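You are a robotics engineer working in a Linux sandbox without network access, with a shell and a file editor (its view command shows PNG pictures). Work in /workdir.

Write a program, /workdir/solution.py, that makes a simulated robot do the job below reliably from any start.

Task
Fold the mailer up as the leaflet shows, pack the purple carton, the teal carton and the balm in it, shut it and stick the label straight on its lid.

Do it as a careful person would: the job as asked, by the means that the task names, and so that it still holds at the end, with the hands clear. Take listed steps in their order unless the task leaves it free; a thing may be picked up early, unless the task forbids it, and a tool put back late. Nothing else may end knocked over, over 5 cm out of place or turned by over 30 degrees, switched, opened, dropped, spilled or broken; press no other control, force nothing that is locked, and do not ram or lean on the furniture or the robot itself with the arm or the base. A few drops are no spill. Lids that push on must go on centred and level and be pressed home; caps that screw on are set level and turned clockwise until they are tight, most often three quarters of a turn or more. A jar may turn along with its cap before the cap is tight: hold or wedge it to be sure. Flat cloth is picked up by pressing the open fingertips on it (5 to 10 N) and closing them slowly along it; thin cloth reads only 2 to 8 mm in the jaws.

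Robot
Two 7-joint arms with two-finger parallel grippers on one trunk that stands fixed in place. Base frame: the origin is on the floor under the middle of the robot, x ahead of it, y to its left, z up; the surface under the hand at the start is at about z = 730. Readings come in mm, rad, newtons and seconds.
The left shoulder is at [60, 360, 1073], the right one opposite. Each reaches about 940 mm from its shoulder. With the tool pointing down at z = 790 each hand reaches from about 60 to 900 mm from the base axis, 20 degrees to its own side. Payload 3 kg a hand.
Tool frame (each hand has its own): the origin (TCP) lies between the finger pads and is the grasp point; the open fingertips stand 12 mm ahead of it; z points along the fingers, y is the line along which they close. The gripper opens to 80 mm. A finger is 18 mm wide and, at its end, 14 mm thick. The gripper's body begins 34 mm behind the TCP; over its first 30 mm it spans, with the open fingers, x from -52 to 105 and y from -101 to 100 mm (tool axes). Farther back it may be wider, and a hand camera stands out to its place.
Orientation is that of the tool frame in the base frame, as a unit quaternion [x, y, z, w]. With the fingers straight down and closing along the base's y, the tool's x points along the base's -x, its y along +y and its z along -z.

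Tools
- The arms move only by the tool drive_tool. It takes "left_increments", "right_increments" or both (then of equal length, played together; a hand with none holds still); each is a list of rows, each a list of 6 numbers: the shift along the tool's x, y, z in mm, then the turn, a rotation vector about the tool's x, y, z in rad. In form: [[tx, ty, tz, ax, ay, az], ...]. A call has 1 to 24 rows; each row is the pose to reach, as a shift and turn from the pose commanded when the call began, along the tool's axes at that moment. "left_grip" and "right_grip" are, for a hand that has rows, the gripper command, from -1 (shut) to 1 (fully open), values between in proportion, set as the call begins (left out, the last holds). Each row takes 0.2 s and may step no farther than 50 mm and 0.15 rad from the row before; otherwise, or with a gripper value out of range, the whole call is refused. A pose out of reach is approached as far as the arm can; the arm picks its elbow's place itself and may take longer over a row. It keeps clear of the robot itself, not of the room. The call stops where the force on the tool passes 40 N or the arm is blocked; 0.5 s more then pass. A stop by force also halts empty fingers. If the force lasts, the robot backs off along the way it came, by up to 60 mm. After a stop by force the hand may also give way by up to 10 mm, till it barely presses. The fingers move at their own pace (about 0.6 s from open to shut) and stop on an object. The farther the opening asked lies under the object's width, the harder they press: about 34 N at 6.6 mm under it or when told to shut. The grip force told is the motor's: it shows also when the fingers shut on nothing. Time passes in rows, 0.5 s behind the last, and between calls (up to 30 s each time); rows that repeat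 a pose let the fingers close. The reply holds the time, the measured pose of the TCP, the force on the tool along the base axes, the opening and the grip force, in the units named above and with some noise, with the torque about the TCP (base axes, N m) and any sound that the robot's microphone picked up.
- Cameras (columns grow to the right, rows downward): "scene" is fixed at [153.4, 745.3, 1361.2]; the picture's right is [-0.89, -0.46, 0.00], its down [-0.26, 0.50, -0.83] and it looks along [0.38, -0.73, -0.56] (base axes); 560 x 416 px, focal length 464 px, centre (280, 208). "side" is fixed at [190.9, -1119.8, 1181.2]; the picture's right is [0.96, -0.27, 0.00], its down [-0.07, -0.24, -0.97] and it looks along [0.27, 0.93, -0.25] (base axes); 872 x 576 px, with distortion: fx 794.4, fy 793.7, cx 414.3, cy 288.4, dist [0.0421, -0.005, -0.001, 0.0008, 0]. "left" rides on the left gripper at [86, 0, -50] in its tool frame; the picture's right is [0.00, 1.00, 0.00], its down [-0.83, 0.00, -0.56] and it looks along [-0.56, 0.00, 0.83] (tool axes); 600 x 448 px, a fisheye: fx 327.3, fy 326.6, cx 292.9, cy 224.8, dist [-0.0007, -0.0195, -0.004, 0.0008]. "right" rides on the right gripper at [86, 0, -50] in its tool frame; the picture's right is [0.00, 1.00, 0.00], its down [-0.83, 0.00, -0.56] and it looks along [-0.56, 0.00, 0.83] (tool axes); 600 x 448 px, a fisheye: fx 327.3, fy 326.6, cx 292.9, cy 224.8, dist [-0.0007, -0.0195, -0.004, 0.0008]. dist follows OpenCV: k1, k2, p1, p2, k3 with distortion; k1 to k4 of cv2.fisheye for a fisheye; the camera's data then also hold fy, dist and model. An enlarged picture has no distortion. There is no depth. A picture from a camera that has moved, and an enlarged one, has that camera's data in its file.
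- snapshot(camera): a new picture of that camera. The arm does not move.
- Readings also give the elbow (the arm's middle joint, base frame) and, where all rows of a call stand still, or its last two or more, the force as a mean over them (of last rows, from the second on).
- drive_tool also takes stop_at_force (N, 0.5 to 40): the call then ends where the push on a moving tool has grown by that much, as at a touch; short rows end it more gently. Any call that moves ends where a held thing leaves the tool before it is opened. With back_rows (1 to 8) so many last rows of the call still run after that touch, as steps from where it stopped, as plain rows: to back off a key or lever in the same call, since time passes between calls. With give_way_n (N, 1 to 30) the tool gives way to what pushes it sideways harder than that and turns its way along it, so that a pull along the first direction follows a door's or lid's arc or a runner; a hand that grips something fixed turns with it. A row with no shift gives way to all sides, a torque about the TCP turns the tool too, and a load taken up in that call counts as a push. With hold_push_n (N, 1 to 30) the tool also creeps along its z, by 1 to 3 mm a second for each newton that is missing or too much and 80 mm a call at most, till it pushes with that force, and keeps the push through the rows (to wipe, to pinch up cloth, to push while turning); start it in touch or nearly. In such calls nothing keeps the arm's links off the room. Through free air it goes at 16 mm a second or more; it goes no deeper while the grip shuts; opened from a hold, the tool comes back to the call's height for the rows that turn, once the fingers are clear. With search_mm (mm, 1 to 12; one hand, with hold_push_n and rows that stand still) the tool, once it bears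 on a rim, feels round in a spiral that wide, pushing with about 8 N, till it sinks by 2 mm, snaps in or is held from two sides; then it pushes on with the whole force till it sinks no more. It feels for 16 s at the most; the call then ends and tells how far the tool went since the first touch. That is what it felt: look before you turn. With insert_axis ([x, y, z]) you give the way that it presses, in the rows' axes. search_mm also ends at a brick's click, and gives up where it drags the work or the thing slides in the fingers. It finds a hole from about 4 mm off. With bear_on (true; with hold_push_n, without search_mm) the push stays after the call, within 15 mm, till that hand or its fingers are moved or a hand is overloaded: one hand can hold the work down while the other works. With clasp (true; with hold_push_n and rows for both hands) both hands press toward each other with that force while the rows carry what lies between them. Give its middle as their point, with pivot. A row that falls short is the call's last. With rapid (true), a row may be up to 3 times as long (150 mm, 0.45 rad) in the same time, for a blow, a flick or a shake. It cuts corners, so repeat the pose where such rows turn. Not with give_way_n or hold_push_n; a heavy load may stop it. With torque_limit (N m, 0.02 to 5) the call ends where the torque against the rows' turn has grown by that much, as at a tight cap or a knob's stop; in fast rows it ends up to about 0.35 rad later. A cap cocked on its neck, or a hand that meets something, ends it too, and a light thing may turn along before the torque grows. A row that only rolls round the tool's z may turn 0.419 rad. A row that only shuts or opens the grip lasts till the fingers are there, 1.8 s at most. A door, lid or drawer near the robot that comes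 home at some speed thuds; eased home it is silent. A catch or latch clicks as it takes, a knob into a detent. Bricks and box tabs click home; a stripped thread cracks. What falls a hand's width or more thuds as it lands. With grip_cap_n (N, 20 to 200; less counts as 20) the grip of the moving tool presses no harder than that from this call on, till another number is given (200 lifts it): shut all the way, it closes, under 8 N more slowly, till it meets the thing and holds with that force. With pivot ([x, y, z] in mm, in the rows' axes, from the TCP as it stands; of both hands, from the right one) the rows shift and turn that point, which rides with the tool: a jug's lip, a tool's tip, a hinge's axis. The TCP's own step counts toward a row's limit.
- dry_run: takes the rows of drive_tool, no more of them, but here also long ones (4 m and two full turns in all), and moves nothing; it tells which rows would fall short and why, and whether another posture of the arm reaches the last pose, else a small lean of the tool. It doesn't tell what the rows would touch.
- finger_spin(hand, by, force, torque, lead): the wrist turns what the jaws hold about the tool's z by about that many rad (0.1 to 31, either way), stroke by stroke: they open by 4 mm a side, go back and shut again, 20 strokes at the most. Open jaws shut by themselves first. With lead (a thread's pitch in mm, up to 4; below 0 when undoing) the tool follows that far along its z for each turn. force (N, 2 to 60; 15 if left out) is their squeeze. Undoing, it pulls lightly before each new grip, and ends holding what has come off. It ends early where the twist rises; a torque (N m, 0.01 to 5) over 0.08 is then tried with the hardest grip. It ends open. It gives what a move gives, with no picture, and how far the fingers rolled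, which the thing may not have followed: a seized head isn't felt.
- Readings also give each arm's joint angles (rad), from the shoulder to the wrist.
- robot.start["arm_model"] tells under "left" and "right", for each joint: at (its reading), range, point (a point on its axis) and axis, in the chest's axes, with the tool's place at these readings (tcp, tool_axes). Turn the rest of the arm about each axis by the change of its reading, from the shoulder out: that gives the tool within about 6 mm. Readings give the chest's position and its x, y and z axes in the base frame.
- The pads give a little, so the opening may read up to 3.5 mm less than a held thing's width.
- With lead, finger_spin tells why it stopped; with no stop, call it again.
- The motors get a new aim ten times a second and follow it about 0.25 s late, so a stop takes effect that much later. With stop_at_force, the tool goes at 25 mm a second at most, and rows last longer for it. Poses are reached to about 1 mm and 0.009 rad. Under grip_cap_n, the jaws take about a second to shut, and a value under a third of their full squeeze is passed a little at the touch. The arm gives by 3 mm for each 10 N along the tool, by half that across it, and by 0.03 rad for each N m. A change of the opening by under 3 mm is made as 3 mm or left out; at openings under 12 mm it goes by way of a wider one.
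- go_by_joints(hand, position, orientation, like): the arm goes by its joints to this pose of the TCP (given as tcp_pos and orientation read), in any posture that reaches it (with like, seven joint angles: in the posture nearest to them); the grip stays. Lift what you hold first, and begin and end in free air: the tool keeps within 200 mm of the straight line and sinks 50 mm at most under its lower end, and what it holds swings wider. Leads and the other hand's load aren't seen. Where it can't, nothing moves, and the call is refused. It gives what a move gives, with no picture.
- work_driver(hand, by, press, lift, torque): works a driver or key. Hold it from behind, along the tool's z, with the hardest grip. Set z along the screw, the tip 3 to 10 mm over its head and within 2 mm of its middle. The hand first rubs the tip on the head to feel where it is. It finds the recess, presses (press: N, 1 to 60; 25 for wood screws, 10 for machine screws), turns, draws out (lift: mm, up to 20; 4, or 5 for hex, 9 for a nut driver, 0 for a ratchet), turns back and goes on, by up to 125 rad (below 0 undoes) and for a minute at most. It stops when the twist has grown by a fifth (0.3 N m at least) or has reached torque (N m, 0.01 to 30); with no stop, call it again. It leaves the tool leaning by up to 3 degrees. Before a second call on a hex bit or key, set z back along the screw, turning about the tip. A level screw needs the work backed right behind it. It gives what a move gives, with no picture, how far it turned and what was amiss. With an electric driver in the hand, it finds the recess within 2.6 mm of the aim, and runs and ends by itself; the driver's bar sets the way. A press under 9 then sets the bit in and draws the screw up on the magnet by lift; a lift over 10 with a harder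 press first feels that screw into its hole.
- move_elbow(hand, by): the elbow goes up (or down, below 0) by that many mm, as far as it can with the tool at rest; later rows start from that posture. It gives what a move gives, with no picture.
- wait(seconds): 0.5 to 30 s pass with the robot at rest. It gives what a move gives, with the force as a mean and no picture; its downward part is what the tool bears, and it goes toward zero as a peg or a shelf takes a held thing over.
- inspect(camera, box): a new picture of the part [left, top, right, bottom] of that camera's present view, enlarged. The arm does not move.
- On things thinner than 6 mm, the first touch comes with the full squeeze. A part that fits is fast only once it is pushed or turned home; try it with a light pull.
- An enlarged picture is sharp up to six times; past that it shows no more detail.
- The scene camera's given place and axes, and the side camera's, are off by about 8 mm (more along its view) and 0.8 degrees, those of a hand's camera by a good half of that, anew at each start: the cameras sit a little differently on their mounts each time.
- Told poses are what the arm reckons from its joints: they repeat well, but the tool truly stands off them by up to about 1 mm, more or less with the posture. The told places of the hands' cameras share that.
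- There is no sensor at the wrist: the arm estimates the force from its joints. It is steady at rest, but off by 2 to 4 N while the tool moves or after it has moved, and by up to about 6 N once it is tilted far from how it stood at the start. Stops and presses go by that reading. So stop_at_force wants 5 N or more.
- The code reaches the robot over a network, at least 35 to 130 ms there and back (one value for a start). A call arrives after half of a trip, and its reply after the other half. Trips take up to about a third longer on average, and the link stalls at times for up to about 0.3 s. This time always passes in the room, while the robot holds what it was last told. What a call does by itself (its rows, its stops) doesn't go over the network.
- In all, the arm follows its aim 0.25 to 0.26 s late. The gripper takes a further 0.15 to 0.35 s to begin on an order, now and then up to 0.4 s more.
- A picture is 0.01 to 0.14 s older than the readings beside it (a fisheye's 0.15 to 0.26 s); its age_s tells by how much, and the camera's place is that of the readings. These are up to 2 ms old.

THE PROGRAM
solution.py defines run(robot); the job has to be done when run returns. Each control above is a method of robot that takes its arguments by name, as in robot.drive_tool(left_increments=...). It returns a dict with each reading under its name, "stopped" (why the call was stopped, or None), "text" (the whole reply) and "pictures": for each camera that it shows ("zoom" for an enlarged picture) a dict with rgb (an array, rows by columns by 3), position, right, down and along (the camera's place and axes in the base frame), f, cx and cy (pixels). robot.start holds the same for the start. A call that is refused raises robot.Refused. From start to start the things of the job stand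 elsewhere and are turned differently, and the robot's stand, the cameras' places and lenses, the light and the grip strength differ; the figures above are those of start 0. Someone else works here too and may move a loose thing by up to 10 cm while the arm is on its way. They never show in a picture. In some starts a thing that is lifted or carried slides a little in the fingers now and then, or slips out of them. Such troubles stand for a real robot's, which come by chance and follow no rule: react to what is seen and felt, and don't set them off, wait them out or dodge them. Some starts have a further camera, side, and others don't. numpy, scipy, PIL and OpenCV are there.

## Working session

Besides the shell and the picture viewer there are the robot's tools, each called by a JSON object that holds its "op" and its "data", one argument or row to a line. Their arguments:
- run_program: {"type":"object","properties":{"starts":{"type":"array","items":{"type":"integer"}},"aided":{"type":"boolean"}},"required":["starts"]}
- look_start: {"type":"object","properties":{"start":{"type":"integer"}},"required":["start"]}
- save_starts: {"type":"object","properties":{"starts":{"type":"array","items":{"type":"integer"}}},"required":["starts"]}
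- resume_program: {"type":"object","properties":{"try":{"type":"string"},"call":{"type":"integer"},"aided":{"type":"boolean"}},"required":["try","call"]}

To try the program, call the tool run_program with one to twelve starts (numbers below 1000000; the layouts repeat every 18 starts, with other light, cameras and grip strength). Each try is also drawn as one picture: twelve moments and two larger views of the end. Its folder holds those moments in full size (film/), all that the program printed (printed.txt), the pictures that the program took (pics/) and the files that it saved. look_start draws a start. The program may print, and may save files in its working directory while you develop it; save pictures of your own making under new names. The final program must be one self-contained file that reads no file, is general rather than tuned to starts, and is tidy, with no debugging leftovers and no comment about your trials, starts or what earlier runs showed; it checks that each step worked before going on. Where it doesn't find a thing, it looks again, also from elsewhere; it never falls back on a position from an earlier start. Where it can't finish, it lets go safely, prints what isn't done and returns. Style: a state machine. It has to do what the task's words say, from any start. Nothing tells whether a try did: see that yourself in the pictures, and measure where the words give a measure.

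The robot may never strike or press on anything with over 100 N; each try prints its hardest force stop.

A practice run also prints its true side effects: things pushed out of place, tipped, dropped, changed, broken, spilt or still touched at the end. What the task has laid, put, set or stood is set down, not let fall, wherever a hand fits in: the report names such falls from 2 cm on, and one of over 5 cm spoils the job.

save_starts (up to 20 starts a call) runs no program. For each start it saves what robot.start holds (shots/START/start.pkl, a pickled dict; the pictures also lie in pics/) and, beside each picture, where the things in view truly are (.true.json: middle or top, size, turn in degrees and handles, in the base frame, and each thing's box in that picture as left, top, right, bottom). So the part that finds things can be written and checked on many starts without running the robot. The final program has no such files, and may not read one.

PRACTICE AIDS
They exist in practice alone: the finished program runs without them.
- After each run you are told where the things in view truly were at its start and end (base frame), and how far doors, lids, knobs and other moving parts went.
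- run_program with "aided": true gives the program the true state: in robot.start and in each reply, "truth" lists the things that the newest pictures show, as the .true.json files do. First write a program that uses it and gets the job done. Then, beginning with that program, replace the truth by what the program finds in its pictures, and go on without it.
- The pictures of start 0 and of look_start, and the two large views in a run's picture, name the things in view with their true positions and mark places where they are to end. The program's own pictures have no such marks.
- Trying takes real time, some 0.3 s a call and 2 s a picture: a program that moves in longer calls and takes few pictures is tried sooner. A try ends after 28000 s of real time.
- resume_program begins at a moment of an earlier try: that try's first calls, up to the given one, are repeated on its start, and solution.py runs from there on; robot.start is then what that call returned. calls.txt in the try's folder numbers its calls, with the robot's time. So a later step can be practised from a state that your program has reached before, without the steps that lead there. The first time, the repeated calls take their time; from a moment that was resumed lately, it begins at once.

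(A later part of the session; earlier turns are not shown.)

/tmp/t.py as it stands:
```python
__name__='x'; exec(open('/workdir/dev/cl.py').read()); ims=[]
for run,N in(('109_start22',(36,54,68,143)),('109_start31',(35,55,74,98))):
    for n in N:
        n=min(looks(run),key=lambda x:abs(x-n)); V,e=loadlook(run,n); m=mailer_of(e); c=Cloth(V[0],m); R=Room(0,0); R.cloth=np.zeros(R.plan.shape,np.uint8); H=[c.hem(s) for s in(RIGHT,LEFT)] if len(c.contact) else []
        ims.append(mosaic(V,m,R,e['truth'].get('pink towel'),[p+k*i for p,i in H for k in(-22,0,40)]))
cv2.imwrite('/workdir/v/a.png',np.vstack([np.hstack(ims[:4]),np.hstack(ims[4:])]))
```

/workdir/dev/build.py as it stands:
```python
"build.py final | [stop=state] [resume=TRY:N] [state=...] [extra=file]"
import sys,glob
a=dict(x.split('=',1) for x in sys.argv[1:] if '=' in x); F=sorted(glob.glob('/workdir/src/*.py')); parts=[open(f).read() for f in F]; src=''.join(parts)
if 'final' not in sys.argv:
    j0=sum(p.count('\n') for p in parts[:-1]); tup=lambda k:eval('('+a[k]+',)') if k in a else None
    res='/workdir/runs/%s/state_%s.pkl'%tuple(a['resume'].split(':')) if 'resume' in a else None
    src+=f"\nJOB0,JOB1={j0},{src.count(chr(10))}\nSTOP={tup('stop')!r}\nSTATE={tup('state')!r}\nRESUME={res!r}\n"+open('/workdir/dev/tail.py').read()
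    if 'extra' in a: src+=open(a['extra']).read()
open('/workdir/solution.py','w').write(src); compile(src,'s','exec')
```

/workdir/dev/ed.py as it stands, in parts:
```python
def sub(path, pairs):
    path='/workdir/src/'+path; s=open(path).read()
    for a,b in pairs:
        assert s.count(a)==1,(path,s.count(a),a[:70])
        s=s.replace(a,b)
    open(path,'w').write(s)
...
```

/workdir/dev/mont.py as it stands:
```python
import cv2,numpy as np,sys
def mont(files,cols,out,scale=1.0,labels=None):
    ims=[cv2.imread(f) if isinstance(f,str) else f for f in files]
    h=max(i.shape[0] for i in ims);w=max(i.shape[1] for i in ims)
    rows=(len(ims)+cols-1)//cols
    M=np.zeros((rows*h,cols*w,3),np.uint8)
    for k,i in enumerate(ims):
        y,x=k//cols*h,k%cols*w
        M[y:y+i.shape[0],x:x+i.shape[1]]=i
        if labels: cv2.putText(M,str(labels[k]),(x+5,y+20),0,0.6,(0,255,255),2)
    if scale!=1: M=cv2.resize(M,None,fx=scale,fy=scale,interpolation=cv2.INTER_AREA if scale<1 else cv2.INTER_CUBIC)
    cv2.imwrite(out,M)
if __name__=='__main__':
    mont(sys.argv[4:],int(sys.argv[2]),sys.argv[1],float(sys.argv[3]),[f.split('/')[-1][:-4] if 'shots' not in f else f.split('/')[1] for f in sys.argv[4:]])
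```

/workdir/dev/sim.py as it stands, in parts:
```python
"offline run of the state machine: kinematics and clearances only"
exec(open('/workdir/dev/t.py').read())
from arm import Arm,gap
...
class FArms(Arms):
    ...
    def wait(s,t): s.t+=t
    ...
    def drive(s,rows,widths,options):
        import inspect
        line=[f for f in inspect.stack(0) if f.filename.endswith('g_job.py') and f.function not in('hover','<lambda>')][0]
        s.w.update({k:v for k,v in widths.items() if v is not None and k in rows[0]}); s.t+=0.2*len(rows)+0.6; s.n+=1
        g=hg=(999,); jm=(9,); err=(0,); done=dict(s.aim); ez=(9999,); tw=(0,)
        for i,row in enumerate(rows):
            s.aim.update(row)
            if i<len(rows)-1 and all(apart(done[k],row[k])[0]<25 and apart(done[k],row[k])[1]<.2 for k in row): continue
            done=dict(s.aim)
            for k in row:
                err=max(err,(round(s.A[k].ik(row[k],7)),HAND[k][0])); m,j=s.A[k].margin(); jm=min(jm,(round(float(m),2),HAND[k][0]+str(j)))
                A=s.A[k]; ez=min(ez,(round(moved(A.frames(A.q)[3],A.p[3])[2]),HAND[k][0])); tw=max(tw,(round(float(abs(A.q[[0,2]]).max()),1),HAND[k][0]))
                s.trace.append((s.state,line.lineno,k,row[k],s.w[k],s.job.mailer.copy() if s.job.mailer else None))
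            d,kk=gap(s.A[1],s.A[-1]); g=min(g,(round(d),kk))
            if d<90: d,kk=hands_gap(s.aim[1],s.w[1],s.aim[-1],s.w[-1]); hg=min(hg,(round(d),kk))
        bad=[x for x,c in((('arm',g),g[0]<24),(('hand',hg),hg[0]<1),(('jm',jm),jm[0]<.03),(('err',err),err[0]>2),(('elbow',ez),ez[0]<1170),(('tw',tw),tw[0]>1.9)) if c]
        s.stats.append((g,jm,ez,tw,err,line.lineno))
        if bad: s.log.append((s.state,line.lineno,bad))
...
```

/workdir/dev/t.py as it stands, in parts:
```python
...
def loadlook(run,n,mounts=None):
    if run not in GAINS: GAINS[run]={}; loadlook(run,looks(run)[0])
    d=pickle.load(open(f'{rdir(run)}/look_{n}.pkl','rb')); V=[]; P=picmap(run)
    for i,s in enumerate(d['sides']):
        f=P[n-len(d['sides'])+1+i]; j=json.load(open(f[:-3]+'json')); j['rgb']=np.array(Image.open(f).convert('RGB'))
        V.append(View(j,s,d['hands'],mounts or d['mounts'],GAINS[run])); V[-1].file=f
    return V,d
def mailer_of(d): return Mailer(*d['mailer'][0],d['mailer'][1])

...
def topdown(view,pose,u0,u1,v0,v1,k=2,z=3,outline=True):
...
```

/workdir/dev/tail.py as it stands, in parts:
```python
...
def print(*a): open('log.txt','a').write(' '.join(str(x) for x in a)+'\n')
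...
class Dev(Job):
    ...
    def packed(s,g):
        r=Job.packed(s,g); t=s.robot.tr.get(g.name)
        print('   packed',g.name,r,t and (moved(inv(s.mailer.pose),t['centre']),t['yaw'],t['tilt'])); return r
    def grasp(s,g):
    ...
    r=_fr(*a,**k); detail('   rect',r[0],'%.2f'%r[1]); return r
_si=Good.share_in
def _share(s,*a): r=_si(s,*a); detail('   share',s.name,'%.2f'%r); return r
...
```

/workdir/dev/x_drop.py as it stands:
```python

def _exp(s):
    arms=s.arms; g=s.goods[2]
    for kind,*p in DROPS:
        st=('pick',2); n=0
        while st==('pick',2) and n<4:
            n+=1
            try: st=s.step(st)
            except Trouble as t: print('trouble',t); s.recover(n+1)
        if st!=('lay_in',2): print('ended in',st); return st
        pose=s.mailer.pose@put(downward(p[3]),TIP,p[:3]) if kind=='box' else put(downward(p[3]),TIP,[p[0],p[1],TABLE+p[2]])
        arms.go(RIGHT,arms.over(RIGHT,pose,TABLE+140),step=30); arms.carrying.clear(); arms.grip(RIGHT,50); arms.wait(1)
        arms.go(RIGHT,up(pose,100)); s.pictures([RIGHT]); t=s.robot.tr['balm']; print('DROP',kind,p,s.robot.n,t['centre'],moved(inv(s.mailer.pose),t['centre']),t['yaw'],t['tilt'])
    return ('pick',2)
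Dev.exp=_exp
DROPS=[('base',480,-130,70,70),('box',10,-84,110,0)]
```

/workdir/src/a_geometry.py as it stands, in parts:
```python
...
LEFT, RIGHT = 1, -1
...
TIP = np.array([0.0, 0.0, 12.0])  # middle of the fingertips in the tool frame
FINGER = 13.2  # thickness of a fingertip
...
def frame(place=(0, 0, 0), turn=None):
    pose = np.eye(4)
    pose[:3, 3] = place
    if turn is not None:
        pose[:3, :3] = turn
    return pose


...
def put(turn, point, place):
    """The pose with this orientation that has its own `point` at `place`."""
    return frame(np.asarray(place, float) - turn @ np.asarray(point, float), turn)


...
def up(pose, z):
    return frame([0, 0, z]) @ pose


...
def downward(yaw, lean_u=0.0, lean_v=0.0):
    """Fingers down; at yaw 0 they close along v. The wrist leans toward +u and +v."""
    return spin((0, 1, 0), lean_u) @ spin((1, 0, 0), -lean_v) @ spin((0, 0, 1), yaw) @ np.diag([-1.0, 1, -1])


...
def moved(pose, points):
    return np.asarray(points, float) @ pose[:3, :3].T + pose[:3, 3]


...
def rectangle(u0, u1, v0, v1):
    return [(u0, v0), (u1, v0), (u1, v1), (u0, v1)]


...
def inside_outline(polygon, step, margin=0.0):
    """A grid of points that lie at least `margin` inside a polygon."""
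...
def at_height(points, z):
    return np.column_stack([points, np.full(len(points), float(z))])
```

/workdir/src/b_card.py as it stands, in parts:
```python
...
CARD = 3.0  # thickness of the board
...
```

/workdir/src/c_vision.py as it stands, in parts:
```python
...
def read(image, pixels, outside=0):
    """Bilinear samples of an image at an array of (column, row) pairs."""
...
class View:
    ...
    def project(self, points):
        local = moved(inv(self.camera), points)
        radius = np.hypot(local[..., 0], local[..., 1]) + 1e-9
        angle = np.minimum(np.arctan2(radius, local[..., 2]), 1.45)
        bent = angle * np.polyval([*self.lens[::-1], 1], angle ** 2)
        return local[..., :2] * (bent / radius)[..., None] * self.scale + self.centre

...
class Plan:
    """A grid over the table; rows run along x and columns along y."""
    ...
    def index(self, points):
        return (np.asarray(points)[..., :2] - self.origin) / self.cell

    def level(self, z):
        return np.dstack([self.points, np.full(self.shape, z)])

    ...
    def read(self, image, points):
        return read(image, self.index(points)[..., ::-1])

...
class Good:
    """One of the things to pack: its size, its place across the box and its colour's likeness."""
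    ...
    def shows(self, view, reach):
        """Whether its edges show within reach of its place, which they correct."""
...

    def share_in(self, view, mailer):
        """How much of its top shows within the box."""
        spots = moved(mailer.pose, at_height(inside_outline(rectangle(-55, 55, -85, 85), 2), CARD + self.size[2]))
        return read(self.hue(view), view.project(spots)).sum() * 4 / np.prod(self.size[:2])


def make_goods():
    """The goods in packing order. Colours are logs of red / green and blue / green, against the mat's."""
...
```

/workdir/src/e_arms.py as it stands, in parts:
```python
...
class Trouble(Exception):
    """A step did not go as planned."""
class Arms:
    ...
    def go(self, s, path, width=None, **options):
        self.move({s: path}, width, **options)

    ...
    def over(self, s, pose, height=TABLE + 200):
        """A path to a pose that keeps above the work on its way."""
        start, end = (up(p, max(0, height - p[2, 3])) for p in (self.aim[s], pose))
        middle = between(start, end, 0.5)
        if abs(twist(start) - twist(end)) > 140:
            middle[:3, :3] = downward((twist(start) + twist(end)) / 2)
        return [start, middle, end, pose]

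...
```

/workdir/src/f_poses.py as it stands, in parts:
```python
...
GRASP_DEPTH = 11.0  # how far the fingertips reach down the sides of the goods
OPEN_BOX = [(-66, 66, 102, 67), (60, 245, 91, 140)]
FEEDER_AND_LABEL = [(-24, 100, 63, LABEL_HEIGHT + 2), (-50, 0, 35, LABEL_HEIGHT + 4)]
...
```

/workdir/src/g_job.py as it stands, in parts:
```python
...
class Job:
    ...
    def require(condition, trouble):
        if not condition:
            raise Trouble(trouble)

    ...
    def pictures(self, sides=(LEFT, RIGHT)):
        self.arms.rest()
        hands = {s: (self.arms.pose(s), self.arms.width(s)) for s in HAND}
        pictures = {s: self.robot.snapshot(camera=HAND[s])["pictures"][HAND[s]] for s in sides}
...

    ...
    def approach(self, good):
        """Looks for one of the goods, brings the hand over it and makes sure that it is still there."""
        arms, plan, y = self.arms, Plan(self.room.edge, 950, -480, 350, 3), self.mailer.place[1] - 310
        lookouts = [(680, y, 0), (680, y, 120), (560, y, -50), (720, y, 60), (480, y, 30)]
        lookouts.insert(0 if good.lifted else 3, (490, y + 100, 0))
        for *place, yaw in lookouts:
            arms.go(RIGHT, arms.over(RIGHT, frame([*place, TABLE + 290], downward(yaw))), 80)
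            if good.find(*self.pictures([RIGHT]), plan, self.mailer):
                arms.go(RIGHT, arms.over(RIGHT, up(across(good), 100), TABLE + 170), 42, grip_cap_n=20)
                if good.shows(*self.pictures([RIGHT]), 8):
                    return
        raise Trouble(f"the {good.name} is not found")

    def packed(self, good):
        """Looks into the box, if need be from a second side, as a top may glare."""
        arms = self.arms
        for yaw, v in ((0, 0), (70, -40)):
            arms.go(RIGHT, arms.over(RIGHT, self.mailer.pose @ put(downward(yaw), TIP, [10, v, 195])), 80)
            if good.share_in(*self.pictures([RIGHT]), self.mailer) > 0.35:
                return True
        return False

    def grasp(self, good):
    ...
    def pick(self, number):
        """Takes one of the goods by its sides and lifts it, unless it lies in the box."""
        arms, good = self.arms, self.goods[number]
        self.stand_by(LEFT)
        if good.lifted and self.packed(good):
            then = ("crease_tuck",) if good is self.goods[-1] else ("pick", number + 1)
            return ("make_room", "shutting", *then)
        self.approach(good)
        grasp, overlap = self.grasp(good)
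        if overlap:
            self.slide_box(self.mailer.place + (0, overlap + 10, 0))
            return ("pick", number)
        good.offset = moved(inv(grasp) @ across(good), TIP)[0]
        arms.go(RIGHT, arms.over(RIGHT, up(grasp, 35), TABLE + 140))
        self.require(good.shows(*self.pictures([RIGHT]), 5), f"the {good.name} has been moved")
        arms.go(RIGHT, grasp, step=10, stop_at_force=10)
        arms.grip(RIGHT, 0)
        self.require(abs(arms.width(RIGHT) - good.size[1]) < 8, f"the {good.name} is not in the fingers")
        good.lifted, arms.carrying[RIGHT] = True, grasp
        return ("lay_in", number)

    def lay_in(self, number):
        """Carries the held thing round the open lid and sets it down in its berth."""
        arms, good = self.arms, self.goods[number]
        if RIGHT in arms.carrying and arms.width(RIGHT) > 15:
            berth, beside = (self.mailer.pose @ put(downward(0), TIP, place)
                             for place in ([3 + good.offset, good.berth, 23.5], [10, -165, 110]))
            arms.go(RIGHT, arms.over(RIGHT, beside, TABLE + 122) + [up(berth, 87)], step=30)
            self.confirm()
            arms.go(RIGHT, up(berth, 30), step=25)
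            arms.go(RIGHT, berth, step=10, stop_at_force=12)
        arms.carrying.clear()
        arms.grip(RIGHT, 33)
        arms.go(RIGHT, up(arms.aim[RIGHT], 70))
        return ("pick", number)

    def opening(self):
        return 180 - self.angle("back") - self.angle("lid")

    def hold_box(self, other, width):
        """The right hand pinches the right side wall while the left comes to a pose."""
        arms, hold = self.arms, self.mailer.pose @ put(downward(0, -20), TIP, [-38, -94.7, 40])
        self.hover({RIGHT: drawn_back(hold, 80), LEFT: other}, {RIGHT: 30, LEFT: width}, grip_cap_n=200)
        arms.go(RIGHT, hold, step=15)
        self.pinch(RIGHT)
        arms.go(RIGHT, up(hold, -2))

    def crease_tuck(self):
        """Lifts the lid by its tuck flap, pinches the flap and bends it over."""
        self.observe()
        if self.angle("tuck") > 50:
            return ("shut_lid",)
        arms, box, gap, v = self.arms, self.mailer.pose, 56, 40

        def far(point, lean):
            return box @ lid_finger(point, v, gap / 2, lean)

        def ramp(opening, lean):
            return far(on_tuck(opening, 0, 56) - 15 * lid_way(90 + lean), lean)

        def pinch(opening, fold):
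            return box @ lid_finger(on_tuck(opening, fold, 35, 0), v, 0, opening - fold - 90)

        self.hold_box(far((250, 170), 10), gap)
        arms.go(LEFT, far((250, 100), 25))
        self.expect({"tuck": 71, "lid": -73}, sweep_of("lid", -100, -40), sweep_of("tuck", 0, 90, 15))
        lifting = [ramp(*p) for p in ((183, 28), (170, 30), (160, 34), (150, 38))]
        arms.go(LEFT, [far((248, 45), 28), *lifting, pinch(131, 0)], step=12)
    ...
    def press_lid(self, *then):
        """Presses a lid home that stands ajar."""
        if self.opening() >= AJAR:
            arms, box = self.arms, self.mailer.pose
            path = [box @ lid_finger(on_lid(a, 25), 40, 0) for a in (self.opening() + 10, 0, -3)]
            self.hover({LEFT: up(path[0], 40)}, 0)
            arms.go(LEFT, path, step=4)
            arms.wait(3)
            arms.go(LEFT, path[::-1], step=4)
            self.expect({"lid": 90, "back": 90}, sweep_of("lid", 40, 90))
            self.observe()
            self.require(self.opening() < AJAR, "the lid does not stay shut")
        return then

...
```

```bash
cd /workdir && sed -n 1,376p src/c_vision.py; sed -n 452,480p src/c_vision.py
```

```text
# ------------------------------------------------------------------------------------- seeing

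BOARD, MAT = 0.165, -0.135  # their chroma, (R - G) / (R + G), in white light
PINK, GREEN = 0.065, -0.05  # the limits that tell them from the rest
TRAY, PILE = 6.0, 31.0  # heights of the tray that the goods stand on, and of the goods on it
LABEL, LABEL_HEIGHT = (90.0, 60.0), 75.0
FREE_END = 36.0  # so much of the label stands out over the feeder's edge
ON_FEEDER, ON_LID = 0.4, 0.125  # the least steps of colour at the label's edges
FEEDER = rectangle(-50, 100, -62, 62)  # in the label's frame, whose x runs from the free end inward
CAMERA_AND_WRIST = [(-52, 105, -22, 22, -85, -42), (-50, 50, -50, 50, -290, -100)]


def hand_boxes(width):
    """Boxes (x0, x1, y0, y1, z0, z1) in the tool frame that make up a hand."""
    boxes = [(-21, 21, -98, 98, -46, -34), (-31, 31, -102, 102, -100, -46)]
    for s in (1, -1):
        for half, thick, z0, z1 in ((9, FINGER, -5.5, 12), (10.5, 18, -14, -5.5), (10.5, 25, -34, -14)):
            boxes.append((-half, half, *sorted((s * width / 2, s * (width / 2 + thick))), z0, z1))
    return boxes


def box_edges(box, n=6):
    corners = np.array([(x, y, z) for x in box[:2] for y in box[2:4] for z in box[4:]], float)
    return np.vstack([np.linspace(corners[i], corners[i | bit], n)
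                      for i in range(8) for bit in (1, 2, 4) if not i & bit])


def read(image, pixels, outside=0):
    """Bilinear samples of an image at an array of (column, row) pairs."""
    flat = pixels.reshape(-1, 2).astype(np.float32)
    rows = max(1, -(-len(flat) // 4096))
    grid = np.resize(flat, (rows, -(-len(flat) // rows) or 1, 2))
    values = cv2.remap(image, grid, None, cv2.INTER_LINEAR, borderValue=outside)
    return values.reshape(-1, *image.shape[2:])[:len(flat)].reshape(pixels.shape[:-1] + image.shape[2:])


def chroma_of(rgb):
    return (rgb[..., 0] - rgb[..., 1]) / (rgb[..., 0] + rgb[..., 1] + 20)


def red_gain(rgb):
    """The factor on red that takes the colour cast out of a picture of the blank on the mat."""
    chroma, casts = chroma_of(rgb[::3, ::3]), np.arange(-0.12, 0.12, 0.004)
    board, mat = (np.exp(-((chroma.reshape(-1, 1) - casts - usual) / 0.02) ** 2).sum(0) for usual in (BOARD, MAT))
    return math.exp(-2.2 * casts[(board * mat).argmax()])


class View:
    """One picture of a hand's fisheye camera.

    `mounts` holds each camera's offset on its hand and `gains` its white balance, which its first picture sets.
    """

    def __init__(self, picture, side, hands, mounts, gains):
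        self.side, self.mounts = side, mounts
        self.told = frame(picture["position"], np.column_stack([picture[k] for k in ("right", "down", "along")]))
        self.scale = np.array([picture["f"], picture.get("fy", picture["f"])])
        self.centre, self.lens = np.array([picture["cx"], picture["cy"]]), np.array(picture["dist"], float)
        self.rgb = cv2.GaussianBlur(np.asarray(picture["rgb"], np.float32), (0, 0), 0.6)
        if side not in gains:
            gains[side] = red_gain(self.rgb)
        self.rgb[..., 0] *= np.interp(self.rgb[..., 0], [240, 254], [gains[side], max(gains[side], 1.04)])
        self.redness, self.chroma = self.rgb[..., 0] - self.rgb[..., 1], chroma_of(self.rgb)
        self.clear = self.unhidden(hands)
        mat = self.rgb[(self.chroma < GREEN) & (self.clear > 0)]
        self.tone = np.log((self.rgb + 5) / (np.median(mat if len(mat) > 500 else self.rgb[self.clear > 0], 0) + 5))

    @property
    def camera(self):
        offset = self.mounts[self.side]
        return self.told @ frame(offset[:3], cv2.Rodrigues(np.radians(offset[3:]))[0])

    def project(self, points):
        local = moved(inv(self.camera), points)
        radius = np.hypot(local[..., 0], local[..., 1]) + 1e-9
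        angle = np.minimum(np.arctan2(radius, local[..., 2]), 1.45)
        bent = angle * np.polyval([*self.lens[::-1], 1], angle ** 2)
        return local[..., :2] * (bent / radius)[..., None] * self.scale + self.centre

    def unhidden(self, hands):
        """1 where the picture shows the room, 0 on the hands and outside the lens's circle."""
        rows, columns = np.indices(self.chroma.shape)
        clear = (np.hypot(columns - self.centre[0], rows - self.centre[1]) < self.scale[0] * 0.98).astype(np.float32)
        for side, (pose, width) in hands.items():
            for box in hand_boxes(width) + (CAMERA_AND_WRIST if side != self.side else []):
                clear *= 1 - self.hull(moved(pose, box_edges(box)))
        return cv2.erode(clear, np.ones((13, 13), np.uint8), borderValue=0)

    def hull(self, points):
        """1 where the picture shows the body that some points span."""
        mask, points = np.zeros(self.chroma.shape, np.float32), points[moved(inv(self.camera), points)[:, 2] > 15]
        if len(points) > 2:
            cv2.fillConvexPoly(mask, cv2.convexHull(self.project(points).astype(np.int32)), 1)
        return mask

    def sees(self, pixels):
        return read(self.clear, pixels) > 0.99

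    def draped(self, pose, width):
        """Whether something pink covers a fingertip of the camera's own hand."""
        tips = [[(9, s * (width / 2 + y), z) for y in (3, 7, 11) for z in (-4, 2, 8)] for s in (1, -1)]
        return np.median(read(self.chroma, self.project(moved(pose, tips))), 1).max() > 2 * PINK

    def silhouette(self, mailer):
        mask = np.zeros(self.chroma.shape, np.uint8)
        for name, pose in mailer.frames().items():
            corners = np.array(PANELS[name].outline, float)
            ring = np.linspace(corners, np.roll(corners, -1, 0), 8, endpoint=False, axis=1).reshape(-1, 2)
            for z in (0, CARD):
                pixels = self.project(moved(pose, at_height(ring, z)))
                cv2.fillPoly(mask, [np.round(pixels * 8).astype(np.int32)], 1, shift=3)
        return mask.astype(np.float32)

    def gradient(self, points, normals):
        """How many pixels each point's image moves along its normal for a mm along x, y and z."""
        here = self.project(points)
        return np.stack([((self.project(points + 0.1 * axis) - here) * normals).sum(1) / 0.1 for axis in np.eye(3)], 1)

    def image_normals(self, points, outward, tangents):
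        pixels = self.project(points)
        along = self.project(points + tangents) - pixels
        normals = along[:, ::-1] * (1, -1) / (np.linalg.norm(along, axis=1, keepdims=True) + 1e-9)
        return pixels, normals * np.sign(((self.project(points + outward) - pixels) * normals).sum(1))[:, None]


def steepest_fall(image, pixels, normals, reach, allowed=None):
    """Offset along each normal at which an image falls most steeply, and that fall per pixel."""
    steps = np.arange(-reach - 1, reach + 1.25, 0.5)
    profile = read(image, pixels[:, None] + steps[:, None] * normals[:, None])
    fall = profile[:, :-2] - profile[:, 2:]
    inner = fall[:, 1:-1]
    peaks = (inner >= fall[:, :-2]) & (inner >= fall[:, 2:])
    steps = steps[2:-2]
    if allowed:
        peaks &= allowed(pixels[:, None] + steps[:, None] * normals[:, None], normals[:, None])
    best = (inner * peaks * (1 - 0.3 * np.abs(steps) / reach)).argmax(1)
    rows = np.arange(len(best))
    a, b, c = (fall[rows, best + k] for k in range(3))
    return steps[best] + np.clip(0.25 * (a - c) / np.minimum(a - 2 * b + c, -1e-6), -0.25, 0.25), b * peaks[rows, best]


def open_rim(view, mailer):
    """The points of the mailer's rim that stand against the room: panels, places, image normals."""
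    eye, frames = view.camera[:3, 3], mailer.frames()
    names, points, outward, tangents = [], [], [], []
    for name, panel in PANELS.items():
        pose = frames[name]
        near_face = CARD if (eye - pose[:3, 3]) @ pose[:3, 2] > CARD / 2 else 0.0
        names += [name] * len(panel.rim)
        points.append(moved(pose, at_height(panel.rim, near_face)))
        outward.append(panel.outward @ pose[:3, :2].T)
        tangents.append(np.cross(outward[-1], pose[:3, 2]))
    points = np.vstack(points)
    pixels, normals = view.image_normals(points, np.vstack(outward), np.vstack(tangents))
    mask = view.silhouette(mailer)
    outside = np.maximum(read(mask, pixels + 4 * normals), read(mask, pixels + 7 * normals))
    index = np.flatnonzero(view.sees(pixels) & (read(mask, pixels - 3 * normals) > 0.9) & (outside < 0.1))
    return [names[i] for i in index], points[index], normals[index]


def rim_matches(view, mailer, reach):
    """The open rim, how far from each point the picture has the board's edge, and whether it has one."""
    names, points, normals = open_rim(view, mailer)

    def board_against_room(at, normal):
        inner, outer = read(view.chroma, at - 3 * normal), read(view.chroma, at + 4 * normal)
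        return (inner > PINK) & (outer < np.minimum(PINK, inner - 0.08)) & view.sees(at)

    offset, fall = steepest_fall(view.redness, view.project(points), normals, reach, board_against_room)
    return names, points, normals, offset, fall > 2


class Fit:
    """The mailer fitted to the outlines in some views.

    `slack` gives, for each crease that is fitted too, how far off its guess may be. With
    `calibrate` the cameras' places on their hands are fitted along with it.
    """

    def __init__(self, views, guess, slack=None, calibrate=False, reaches=(14, 10, 7, 5, 3, 3, 2)):
        self.mailer, self.views, slack = guess.copy(), views, slack or {}
        creases, sides = list(slack), [LEFT, RIGHT] * calibrate
        spread = np.array([15, 15, 6, *slack.values()] + [4, 4, 4, 0.5, 0.5, 0.5] * len(sides), float)
        drift = np.concatenate([np.zeros(3 + len(creases)), *(views[0].mounts[s] for s in sides)])
        for reach in reaches:
            rows, offsets = self.linearise(reach, creases, sides)
            change = np.zeros(len(spread))
            for scale in (reach, reach / 2, reach / 3, reach / 4):
                weights = 0.3 / (1 + ((offsets - rows @ change) / max(scale, 0.7)) ** 2) ** 2 / max(1, reach / 3) ** 2
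                normal = rows.T @ (rows * weights[:, None]) + np.diag(spread ** -2)
                change = np.linalg.solve(normal, rows.T @ (weights * offsets) - drift / spread ** 2)
            drift += change
            self.mailer.place += change[:3]
            for name, delta in zip(creases, change[3:]):
                self.mailer.angles[name] += delta
            for s, delta in zip(sides, change[3 + len(creases):].reshape(-1, 6)):
                views[0].mounts[s] += delta
        deviation = np.sqrt(np.diag(inv(normal)))
        self.doubt = max(deviation[0], deviation[1], 2 * deviation[2])
        self.count()

    def linearise(self, reach, creases, sides):
        frames, rows, offsets = self.mailer.frames(), [], []
        for view in self.views:
            names, points, normals, offset, found = rim_matches(view, self.mailer, reach)
            pull = view.gradient(points, normals)

            def turning(axis, centre):
                return np.radians((np.cross(axis, points - centre) * pull).sum(1))

            columns = [pull[:, 0], pull[:, 1], turning((0, 0, 1), frames["base"][:3, 3])]
            for crease in creases:
                carried = {name for name in PANELS if crease in lineage(name)}
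                axis, hinge = frames[crease][:3, :3] @ PANELS[crease].axis, moved(frames[crease], PANELS[crease].hinge)
                columns.append(turning(axis, hinge) * [name in carried for name in names])
            camera = view.camera
            for s in sides:
                own = float(s == view.side)
                columns += [-own * pull @ axis for axis in camera[:3, :3].T]
                columns += [-own * turning(axis, camera[:3, 3]) for axis in camera[:3, :3].T]
            rows.append(np.column_stack(columns)[found])
            offsets.append(offset[found])
        return np.vstack(rows), np.concatenate(offsets)

    def count(self):
        """For each panel, how many rim points should show and how many do."""
        self.expected, self.matched = dict.fromkeys(PANELS, 0), dict.fromkeys(PANELS, 0)
        for view in self.views:
            names, _, _, _, found = rim_matches(view, self.mailer, 2)
            for name, hit in zip(names, found):
                self.expected[name] += 1
                self.matched[name] += int(hit)
        self.share = sum(self.matched.values()) / max(1, sum(self.expected.values()))


def best_folds(views, mailer, choices, cloth):
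    """Takes from each list of possible crease angles the one whose shape best covers the pink beside the cloth."""
    pinks = [np.where(view.chroma > PINK, 1 - view.hull(cloth), -1) * view.clear for view in views]

    def cover(angles):
        surprise = sum(abs(angle - mailer.angles[name]) for name, angle in angles.items())
        shape = mailer.copy(angles=angles)
        return sum((view.silhouette(shape) * pink).sum() for view, pink in zip(views, pinks)) - 2 * surprise

    for choice in choices:
        mailer = mailer.copy(angles=max(choice, key=cover))
    return mailer


def search_mailer(views, mailer, span=132, turn=40):
    """A rough new place for a mailer that has been moved."""
    shifts = np.array([(x, y, 0) for x in range(-span, span + 1, 11) for y in range(-span, span + 1, 11)])
    best = (-np.inf,)
    for yaw in range(-turn, turn + 1, 5):
        turned, scores = mailer.copy(mailer.place + (0, 0, yaw)), 0
        for view in views:
            _, points, normals = open_rim(view, turned)
            pull = view.gradient(points, normals)[::2]
            outward = 9 * pull / np.linalg.norm(pull, axis=1, keepdims=True)
            pink = np.where(view.chroma > PINK, 1, -1).astype(np.float32) * view.clear
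            inner, outer = (read(pink, view.project(points[::2] + k * outward + shifts[:, None])) for k in (-1, 1))
            scores = scores + (inner - outer).sum(1) / max(1, len(pull))
        best = max(best, (scores.max(), *(turned.place + shifts[scores.argmax()])))
    return mailer.copy(best[1:])


class Plan:
    """A grid over the table; rows run along x and columns along y."""

    def __init__(self, x0, x1, y0, y1, cell):
        self.origin, self.cell = np.array([x0, y0], float), cell
        self.points = np.stack(np.meshgrid(np.arange(x0, x1, cell), np.arange(y0, y1, cell), indexing="ij"), -1)
        self.shape = self.points.shape[:2]

    def index(self, points):
        return (np.asarray(points)[..., :2] - self.origin) / self.cell

    def level(self, z):
        return np.dstack([self.points, np.full(self.shape, z)])

    def paint(self, polygons):
        mask = np.zeros(self.shape, np.uint8)
        for polygon in polygons:
            cv2.fillPoly(mask, [np.round(self.index(polygon)[:, ::-1] * 8).astype(np.int32)], 1, shift=3)
        return mask

    def under(self, mailer):
        frames = mailer.frames()
        return self.paint([moved(frames[name], at_height(panel.outline, 0)) for name, panel in PANELS.items()])

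    def gap(self, mask):
        """How far each cell is from a mask."""
        return cv2.distanceTransform(1 - mask, cv2.DIST_L2, 5) * self.cell

    def read(self, image, points):
        return read(image, self.index(points)[..., ::-1])

    def tally(self, views, z, feature):
        """The sum of a feature over the views that see each cell at height z, and their number."""
        total, seen = np.zeros(self.shape, np.float32), np.zeros(self.shape, np.float32)
        for view in views:
            pixels = view.project(self.level(z))
            visible = view.sees(pixels)
            total += read(feature(view).astype(np.float32), pixels) * visible
            seen += visible
        return total, seen

    def from_above(self, views, z, feature):
        total, seen = self.tally(views, z, feature)
        return total / np.maximum(seen, 1)

    def stamp(self, polygons, yaw):
        """Polygons turned by yaw, as a kernel with their origin in its middle."""
        reach = self.cell * (max(np.linalg.norm(p, axis=1).max() for p in polygons) // self.cell + 2)
        around = Plan(-reach, reach + 1, -reach, reach + 1, self.cell)
        return around.paint([np.array(p) @ spin((0, 0, 1), yaw)[:2, :2].T for p in polygons]).astype(np.float32)

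    @staticmethod
    def sweep(image, kernel, outside=0):
        """The sum of an image under a kernel, for the kernel's middle on each cell."""
        return cv2.filter2D(image - outside, -1, kernel, borderType=cv2.BORDER_CONSTANT) + outside * kernel.sum()

    def best_place(self, image, parts, score, yaws):
        """Score and (x, y, yaw) of the best place for a pattern; `score` gets each part's mean."""
        best = (-np.inf,)
        for yaw in yaws:
            kernels = [self.stamp(part, yaw) for part in parts]
            scores = score(*(self.sweep(image, k / k.sum()) for k in kernels))
            cell = np.unravel_index(scores.argmax(), self.shape)
            best = max(best, (scores[cell], *self.points[cell], yaw))
        return best[0], np.array(best[1:], float)


def find_blank(views):
    """A rough place of the flat blank, by sliding its shape over the pink seen from above."""
    plan = Plan(100, 1000, -400, 750, 5)
    pink = plan.from_above(views, TABLE + CARD, lambda view: np.where(view.chroma > PINK, 1, -1))
    shape = [panel.outline for panel in PANELS.values()]
    wider = [np.array(p) + 20 * heading(a) for p in shape for a in range(0, 360, 45)]
    _, place = plan.best_place(pink, [shape, wider], lambda card, both: card - 0.66 * both, range(-180, 180, 4))
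    return Mailer(*place)


def fit_rectangle(views, guess, size, z, reach=6, turns=np.arange(-6, 6.5, 1.0), overhang=0.0):
    """Fits a level rectangle, or a block with that top, to colour edges; its first `overhang` mm are left out.

    Gives (x, y, yaw) and the mean step of colour at the edges.
    """
    place, cell = np.array(guess, float), 0.5
    shifts = np.arange(-reach, reach + cell, cell)
    best = (-np.inf, place)
    for yaw in place[2] + turns:
        pose, total, shift = on_table(*place[:2], yaw, z), 0.0, np.zeros(3)
        for axis in (0, 1):
            steps, along = [], 0.45 * size[1 - axis]
            for sign, view in product((1,) if overhang and not axis else (1, -1), views):
                faces_camera = sign * (inv(pose) @ view.camera)[axis, 3] > size[axis] / 2 + 15
                for depth in (0, *size[2:] * bool(faces_camera)):
                    points = np.full((2, len(shifts), 24, 3), -float(depth))
                    points[..., axis] = (sign * size[axis] / 2 + shifts + [[-1.2], [1.2]])[..., None]
                    points[..., 1 - axis] = np.linspace(overhang * axis - along, along, 24)
                    pixels = view.project(moved(pose, points))
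                    if view.sees(pixels).mean() > 0.9:
                        before, after = read(view.tone, pixels)
                        quarters = (before - after).reshape(len(shifts), 4, -1, 3).mean(2)
                        step = np.linalg.norm(quarters, axis=2).min(1)
                        steps.append(np.log(np.interp(step, [0, 1.16, 3], [0.04, 1.2, 1.5])))
            scores = np.mean(steps or [-np.inf], 0) - 0.3 * (shifts / 14) ** 2
            shift[axis] = shifts[scores.argmax()]
            total += scores.max() / 2
        if total > best[0]:
            best = (total, np.array([*moved(pose, shift)[:2], yaw]))
    return best[1], math.exp(best[0])


        light[np.linalg.norm(plan.points - rough[:2], axis=2) < 50] = 0
    return None


def find_table_edge(views):
    """x of the table's front edge: the fall from light to dark just before the mat begins."""
    plan = Plan(160, 700, -100, 450, 2)
    green, _ = plan.tally(views, TABLE, lambda view: (view.chroma < GREEN) & (view.tone.mean(2) > -0.7))
    solid = cv2.erode((green > 1.5).astype(np.uint8), np.ones((9, 9), np.uint8), borderValue=0)
    columns = np.flatnonzero(solid.any(0))
    if len(columns) < 30:
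        return None
    mat = np.percentile(plan.points[solid.argmax(0)[columns], 0, 0], 20) - 8
    points = np.array([(mat - 16, y, TABLE) for y in range(-100, 450, 10)])
    edges = []
    for view in views:
        if view.camera[0, 3] > mat:
            pixels, normals = view.image_normals(points, np.array([-1, 0, 0]), np.array([0, 1, 0]))
            offset, fall = steepest_fall(view.rgb.mean(2), pixels, normals, 10)
            found = (fall > 8) & view.sees(pixels) & (np.abs(read(view.chroma, pixels)) < 0.12)
            edges += list((points[:, 0] + offset / view.gradient(points, normals)[:, 0])[found])
    return float(np.median(edges)) if len(edges) > 8 else None
```

```bash
cd /workdir && cat > dev/ptest.py <<'E'
exec(open('/workdir/dev/t.py').read())
import re
G={g.name:g for g in make_goods()}; ims=[]
def patch(g,view,mailer):
    plan=Plan(-58,59,-88,89,2)
    hue=read(g.hue(view),view.project(moved(mailer.pose,plan.level(CARD+g.size[2])))).astype(np.float32)
    solid=cv2.morphologyEx((hue>.4).astype(np.uint8),cv2.MORPH_OPEN,np.ones((2,2),np.uint8))
    n,lab=cv2.connectedComponents(solid)
    return plan.points[lab==np.bincount(lab.ravel(),solid.ravel()).argmax()] if n>1 else np.zeros((0,2)),hue
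for run in sorted(glob.glob('runs/12[4-9]_*'))+['runs/130_start265']:
    run=run[5:]
    if not os.path.exists(f'runs/{run}/moves.txt'): continue
    L=open(f'runs/{run}/moves.txt').read().split('\n')
    o=run
    for i,l in enumerate(L):
        m=re.match(r'\s+share (.*) ([\d.]+)$',l)
        if m:
            n=int(L[i-1].split()[0])+1
            try: V,d=loadlook(run,n)
            except Exception as e: o+=' ERR'; continue
            g=G[m[1]]; P,h=patch(g,V[0],mailer_of(d)); sh=len(P)*4/np.prod(g.size[:2])
            o+=f' | {g.name[0]} {m[2]}/{sh:.2f}'+(f' {P.min(0).astype(int)}{P.max(0).astype(int)}' if len(P) else '')
            if run[:3]=='130' and sh>.3 or len(ims)<5: ims.append(topdown(V[0],mailer_of(d).pose,-70,70,-105,105,2,30,False))
    print(o)
cv2.imwrite('v/a.png',np.vstack([np.hstack(ims[:3]),np.hstack(ims[3:6])]))
E
python dev/ptest.py
```

```text
124_start232
125_start10 | p 1.15/1.21 [-36 -54][ 44 -24] | t 1.01/1.03 [-34 -12][42 16] | b 1.08/1.12 [-32  32][40 60]
125_start217 | p 1.03/1.05 [-36 -52][ 42 -24] | t 0.94/0.96 [-34 -10][40 16] | b 0.93/0.96 [-34  32][36 58]
125_start232 | p 1.07/1.10 [-36 -52][ 42 -24] | t 0.96/0.97 [-32 -10][42 18] | b 0.69/0.65 [-30  34][22 58]
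125_start237 | p 1.09/1.10 [-34 -52][ 42 -24] | t 0.98/0.98 [-32  -8][40 18] | b 1.04/1.05 [-32  36][38 62]
125_start240 | p 1.10/1.12 [-34 -52][ 42 -24] | t 0.96/0.96 [-32 -12][40 16] | b 1.06/1.08 [-32  32][38 58]
125_start243 | p 1.08/1.10 [-36 -54][ 40 -24] | t 0.75/0.87 [-32 -10][40 16] | b 1.10/1.13 [-32  32][38 60]
125_start244 | p 1.07/1.11 [-34 -54][ 42 -26] | t 1.00/1.01 [-32 -10][42 16] | b 1.02/1.05 [-30  32][40 58]
125_start247 | p 1.09/1.11 [-32 -54][ 42 -24] | t 0.96/0.96 [-32 -10][40 16] | b 1.02/1.03 [-30  32][38 58]
126_start237
127_start252 | p 1.06/1.12 [-34 -54][ 44 -24] | t 0.96/0.97 [-32 -10][42 18] | b 0.79/0.87 [-32  34][38 58]
127_start254 | p 1.09/1.12 [-36 -52][ 42 -24] | t 0.99/0.99 [-34 -10][40 16] | b 0.99/0.99 [-32  32][36 60]
127_start255 | p 1.05/1.09 [-34 -54][ 42 -26] | t 0.95/0.96 [-32 -12][42 14] | b 0.99/1.04 [-30  32][40 58]
127_start256 | p 1.20/1.20 [-36 -54][ 42 -24] | t 1.00/1.00 [-32 -12][42 16] | b 1.10/1.10 [-32  32][38 58]
127_start257 | p 1.11/1.12 [-36 -52][ 42 -24] | t 0.97/0.96 [-32 -10][40 16] | b 1.03/1.05 [-30  32][40 58]
127_start259 | p 1.08/1.10 [-34 -54][ 42 -24] | t 0.98/0.99 [-32 -10][40 16] | b 1.01/1.03 [-30  34][40 60]
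127_start260 | p 1.17/1.19 [-34 -52][ 44 -22] | t 1.00/1.00 [-32 -10][42 16] | b 1.09/1.10 [-30  34][40 60]
127_start263 | p 1.07/1.10 [-34 -54][ 44 -24] | t 0.00/0.00 | t 0.00/0.00 | t 0.65/0.56 [-10 -10][42 16] | b 1.11/1.13 [-30  28][40 56]
127_start264 | p 1.06/1.08 [-34 -52][ 42 -24] | t 0.00/0.00 | t 0.00/0.00 | t 0.96/0.99 [-32 -12][42 14] | b 1.06/1.08 [-30  32][40 58]
127_start265 | p 1.06/1.08 [-36 -52][ 42 -24] | t 0.97/0.98 [-32 -10][42 18] | b 0.00/0.00 | b 0.00/0.00 | b 0.00/0.00 | b 0.00/0.00 | b 0.00/0.00 | b 0.00/0.00 | b 0.00/0.00 | b 0.00/0.00 | b 0.00/0.00 | b 0.00/0.00
127_start266 | p 1.07/1.11 [-36 -54][ 42 -24] | t 0.98/0.98 [-32 -10][40 16] | b 1.03/1.07 [-32  34][38 60]
127_start269 | p 1.14/1.19 [-36 -54][ 42 -24] | t 1.03/1.05 [-34 -10][42 18] | b 1.02/1.09 [-32  32][40 60]
128_start265 | b 0.00/0.00 | b 0.00/0.00 | b 0.00/0.00 | b 0.00/0.00 | b 1.02/1.08 [-32  32][40 60]
129_start265 | b 0.00/0.00 | b 0.00/0.00 | b 0.00/0.00 | b 0.00/0.00 | b 0.00/0.00 | b 0.00/0.00 | b 0.00/0.00 | b 0.00/0.00 | b 0.00/0.00 | b 0.00/0.00
130_start265 | b 0.00/0.00 | b 0.00/0.00 | b 0.00/0.00 | b 0.00/0.00 | b 0.00/0.00 | b 0.00/0.00 | b 0.76/1.00 [-22 -88][ 52 -64]
```

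View /workdir/v/a.png

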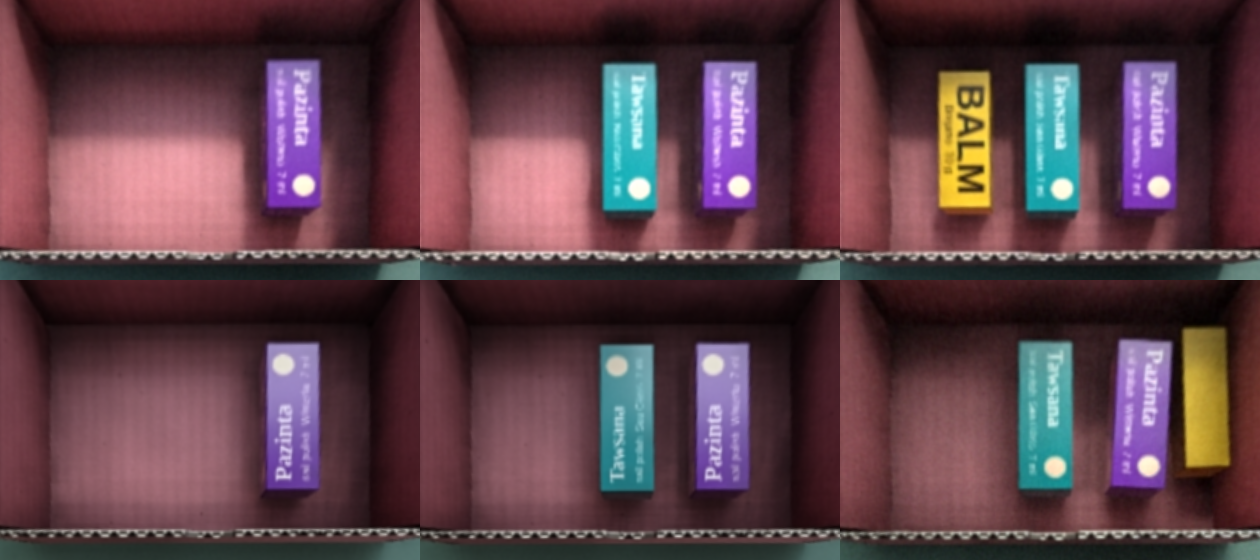

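```bash
cd /workdir && python - <<'E'
exec(open('/workdir/dev/ed.py').read())
sub('c_vision.py',[('''    def share_in(self, view, mailer):
        """How much of its top shows within the box."""
        spots = moved(mailer.pose, at_height(inside_outline(rectangle(-55, 55, -85, 85), 2), CARD + self.size[2]))
        return read(self.hue(view), view.project(spots)).sum() * 4 / np.prod(self.size[:2])
''','''    def patch_in(self, view, mailer):
        """The points (u, v) within the box at which its top shows, or None if too little of it does."""
        plan = Plan(-58, 59, -88, 89, 2)
        colour = read(self.hue(view), view.project(moved(mailer.pose, plan.level(CARD + self.size[2])))) > 0.4
        _, parts = cv2.connectedComponents(colour.astype(np.uint8), connectivity=4)
        patch = plan.points[colour & (parts == np.bincount(parts.ravel(), colour.ravel()).argmax())]
        return patch if len(patch) * plan.cell ** 2 > 0.3 * np.prod(self.size[:2]) else None
''')])
sub('g_job.py',[('''        """Looks for one of the goods, brings the hand over it and makes sure that it is still there."""
''','''        """Looks for one of the goods and brings the hand over it; tells whether it is still there then."""
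'''),('''                if good.shows(*self.pictures([RIGHT]), 8):
                    return
        raise Trouble(f"the {good.name} is not found")

    def packed(self, good):
        """Looks into the box, if need be from a second side, as a top may glare."""
        arms = self.arms
        for yaw, v in ((0, 0), (70, -40)):
            arms.go(RIGHT, arms.over(RIGHT, self.mailer.pose @ put(downward(yaw), TIP, [10, v, 195])), 80)
            if good.share_in(*self.pictures([RIGHT]), self.mailer) > 0.35:
                return True
        return False
''','''                if good.shows(*self.pictures([RIGHT]), 8):
                    return True
        return False
'''),('''        """Takes one of the goods by its sides and lifts it, unless it lies in the box."""
''','''        """Takes one of the goods by its sides."""
'''),('''        if good.lifted and self.packed(good):
            then = ("crease_tuck",) if good is self.goods[-1] else ("pick", number + 1)
            return ("make_room", "shutting", *then)
        self.approach(good)
''','''        if not self.approach(good):
            self.require(good.lifted, f"the {good.name} is not found")
            return ("check_packed", number)
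'''),('''        arms.go(RIGHT, up(arms.aim[RIGHT], 70))
        return ("pick", number)
''','''        arms.go(RIGHT, up(arms.aim[RIGHT], 70))
        return ("check_packed", number)

    def packed(self, good):
        """Where one of the goods shows in the box; if need be from a second side, as a top may glare."""
        arms = self.arms
        for yaw, v in ((0, 0), (70, -40)):
            arms.go(RIGHT, arms.over(RIGHT, self.mailer.pose @ put(downward(yaw), TIP, [10, v, 195])), 80)
            patch = good.patch_in(*self.pictures([RIGHT]), self.mailer)
            if patch is not None:
                return patch
        return None

    def check_packed(self, number):
        """Makes sure that one of the goods lies in the box, and out of the way of the lid's wings."""
        patch = self.packed(self.goods[number])
        if patch is None:
            return ("pick", number)
        if np.abs(patch[:, 1]).max() > WING_LANE:
            self.draw_inward(*patch.mean(0))
            return ("check_packed", number)
        then = ("pick", number + 1) if number + 1 < len(self.goods) else ("crease_tuck",)
        return ("make_room", "shutting", *then)

    def draw_inward(self, u, v):
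        """With the fingers astride a side wall, one of them draws a thing away from it by its top."""
        arms, box, s = self.arms, self.mailer.pose, np.sign(v)
        above = box @ put(downward(0), [0, -s * (40 + FINGER / 2), 12], [min(u, 20), s * min(abs(v), 78), 70])
        arms.go(RIGHT, arms.over(RIGHT, above), 80)
        arms.go(RIGHT, up(above, -50), step=2.1, stop_at_force=6)
        pressed = up(arms.aim[RIGHT], -2)
        arms.go(RIGHT, [pressed, frame(box[:3, :3] @ (0, -24 * s, 0)) @ pressed], step=4)
        arms.go(RIGHT, up(arms.aim[RIGHT], 70))
''' ),('''            arms.go(LEFT, path, step=4)
            arms.wait(3)
            arms.go(LEFT, path[::-1], step=4)
''','''            arms.go(LEFT, path[0], step=10)
            arms.go(LEFT, path[1:], step=2, stop_at_force=22)
            arms.wait(3)
            arms.go(LEFT, path[0], step=4)
''')])
sub('f_poses.py',[('''OPEN_BOX = ''','''WING_LANE = 73.0  # beyond this |v| the goods are in the way of the lid's wings
OPEN_BOX = ''')])
s=open('dev/tail.py').read()
s=s[:s.index('_si=Good.share_in')]
s=s.replace("print('   packed',g.name,r,t and","print('   packed',g.name,r is not None and (r.min(0),r.max(0)),t and")
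open('dev/tail.py','w').write(s)
E
grep -n "share_in\|packed" dev/sim.py dev/fake.py dev/log.sh; awk 'length>120' src/*.py; ls runs/130_start265/state_6[0-2]*
```

```text
dev/sim.py:54:    def packed(s,g): return True
dev/log.sh:8:        if re.match(r'   (see|shot|edge|contrast)|.*packed.*True|.*the arm was stopped|.*click, click$|.*free_blank.*as much as|$',l): continue
runs/130_start265/state_617.pkl
runs/130_start265/state_620.pkl
```

```bash
cd /workdir && sed -n 45,62p dev/sim.py && sed -i 's/def packed(s,g): return True/def packed(s,g): return np.zeros((1,2))/' dev/sim.py && sed -i "s/|.\*packed.\*True|/|   packed [a-z ]* .array|/" dev/log.sh && cat dev/log.sh
```

```text
        place,room,s.tr=PL[n]; s.arms=FArms(); s.arms.job=s; s.mailer=Mailer(*place); s.unsure=[]; s.views=[]; s.goods=make_goods()
        R=s.room=Room(0,0); R.__dict__.update(room); R.update=lambda *a:None; s.places=[]
        for g in s.goods:
            def find(*a,g=g,**k): t=s.tr[g.name]; g.place=np.array([*t['centre'][:2],t['yaw']]); g.top=736+g.size[2]; return True
            g.find=find; g.shows=lambda *a:True
        global find_label,fit_rectangle; fit_rectangle=lambda *a,**k:(0,0); find_label=lambda *a:R.label
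    def pictures(s,*a): return [None]
    def observe(s): s.withdraw(); s.unsure=[]; s.arms.t+=1
    def confirm(s): s.arms.t+=1
    def packed(s,g): return True
    def stuck_label(s): return s.mailer.place+(0,-19,0),True
    def step(s,state):
        s.arms.state=state; s.arms.held=26 if state[0] in('pick','lay_in') else 3
        r=Job.step(s,state)
        if state[0] in('slide_to_edge','make_room'): s.places.append(tuple(int(x) for x in s.mailer.place[:2]))
        return r
    def recover(s,n): raise SystemExit('trouble')
def play(n,p2=None,show=True):
#!/usr/bin/env python
"brief log: states folded into one line, with troubles, stops and results"
import sys,glob,re
for d in sorted(glob.glob(f'/workdir/runs/{sys.argv[1]}*' if '_' not in sys.argv[1] else f'/workdir/runs/{sys.argv[1]}')):
    o='== '+d.split('/')[-1]+' '; last=''
    for l in open(d+'/log.txt').read().split('\n'):
        if l.startswith('['): w=l[1:].split(); last=f"{w[0]}:{w[2]}{w[3] if len(w)==4 else ''} "; o+=last*('-v' in sys.argv); continue
        if re.match(r'   (see|shot|edge|contrast)|   packed [a-z ]* .array|.*the arm was stopped|.*click, click$|.*free_blank.*as much as|$',l): continue
        for a,b in(('the force on the tool passed its limit at','F'),(r' \(the readings are.*',''),(', approached as far as the arm can',''),('stopped in ','')): l=re.sub(a,b,l)
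        o+=('\n' if re.match(r'   !|\w+:',l) else ' | ')+('' if '-v' in sys.argv else last)+l.strip()[:150]; last=''
    print(o)
```

```bash
cd /workdir && timeout 500 python dev/sim.py 13 2>&1 | head -3; python - <<'E'
s=open('dev/x_drop.py').read()
s=s[:s.index('DROPS=[')]+"DROPS=[('box',10,-76,90,0)]\n"
open('dev/x_drop.py','w').write(s)
E
python dev/build.py resume=127_start265:538 stop="'take_label'" state="'exp'" extra=dev/x_drop.py && echo ok
```

```text
== 13 [(405, 170), (460, 205), (475, 185), (475, 185), (460, 150), (460, 150), (460, 150), (460, 150)] t=662 calls=289
   fold_wings 394 elbow(1158,r)
   fold_wings 396 elbow(1145,r)
ok
```

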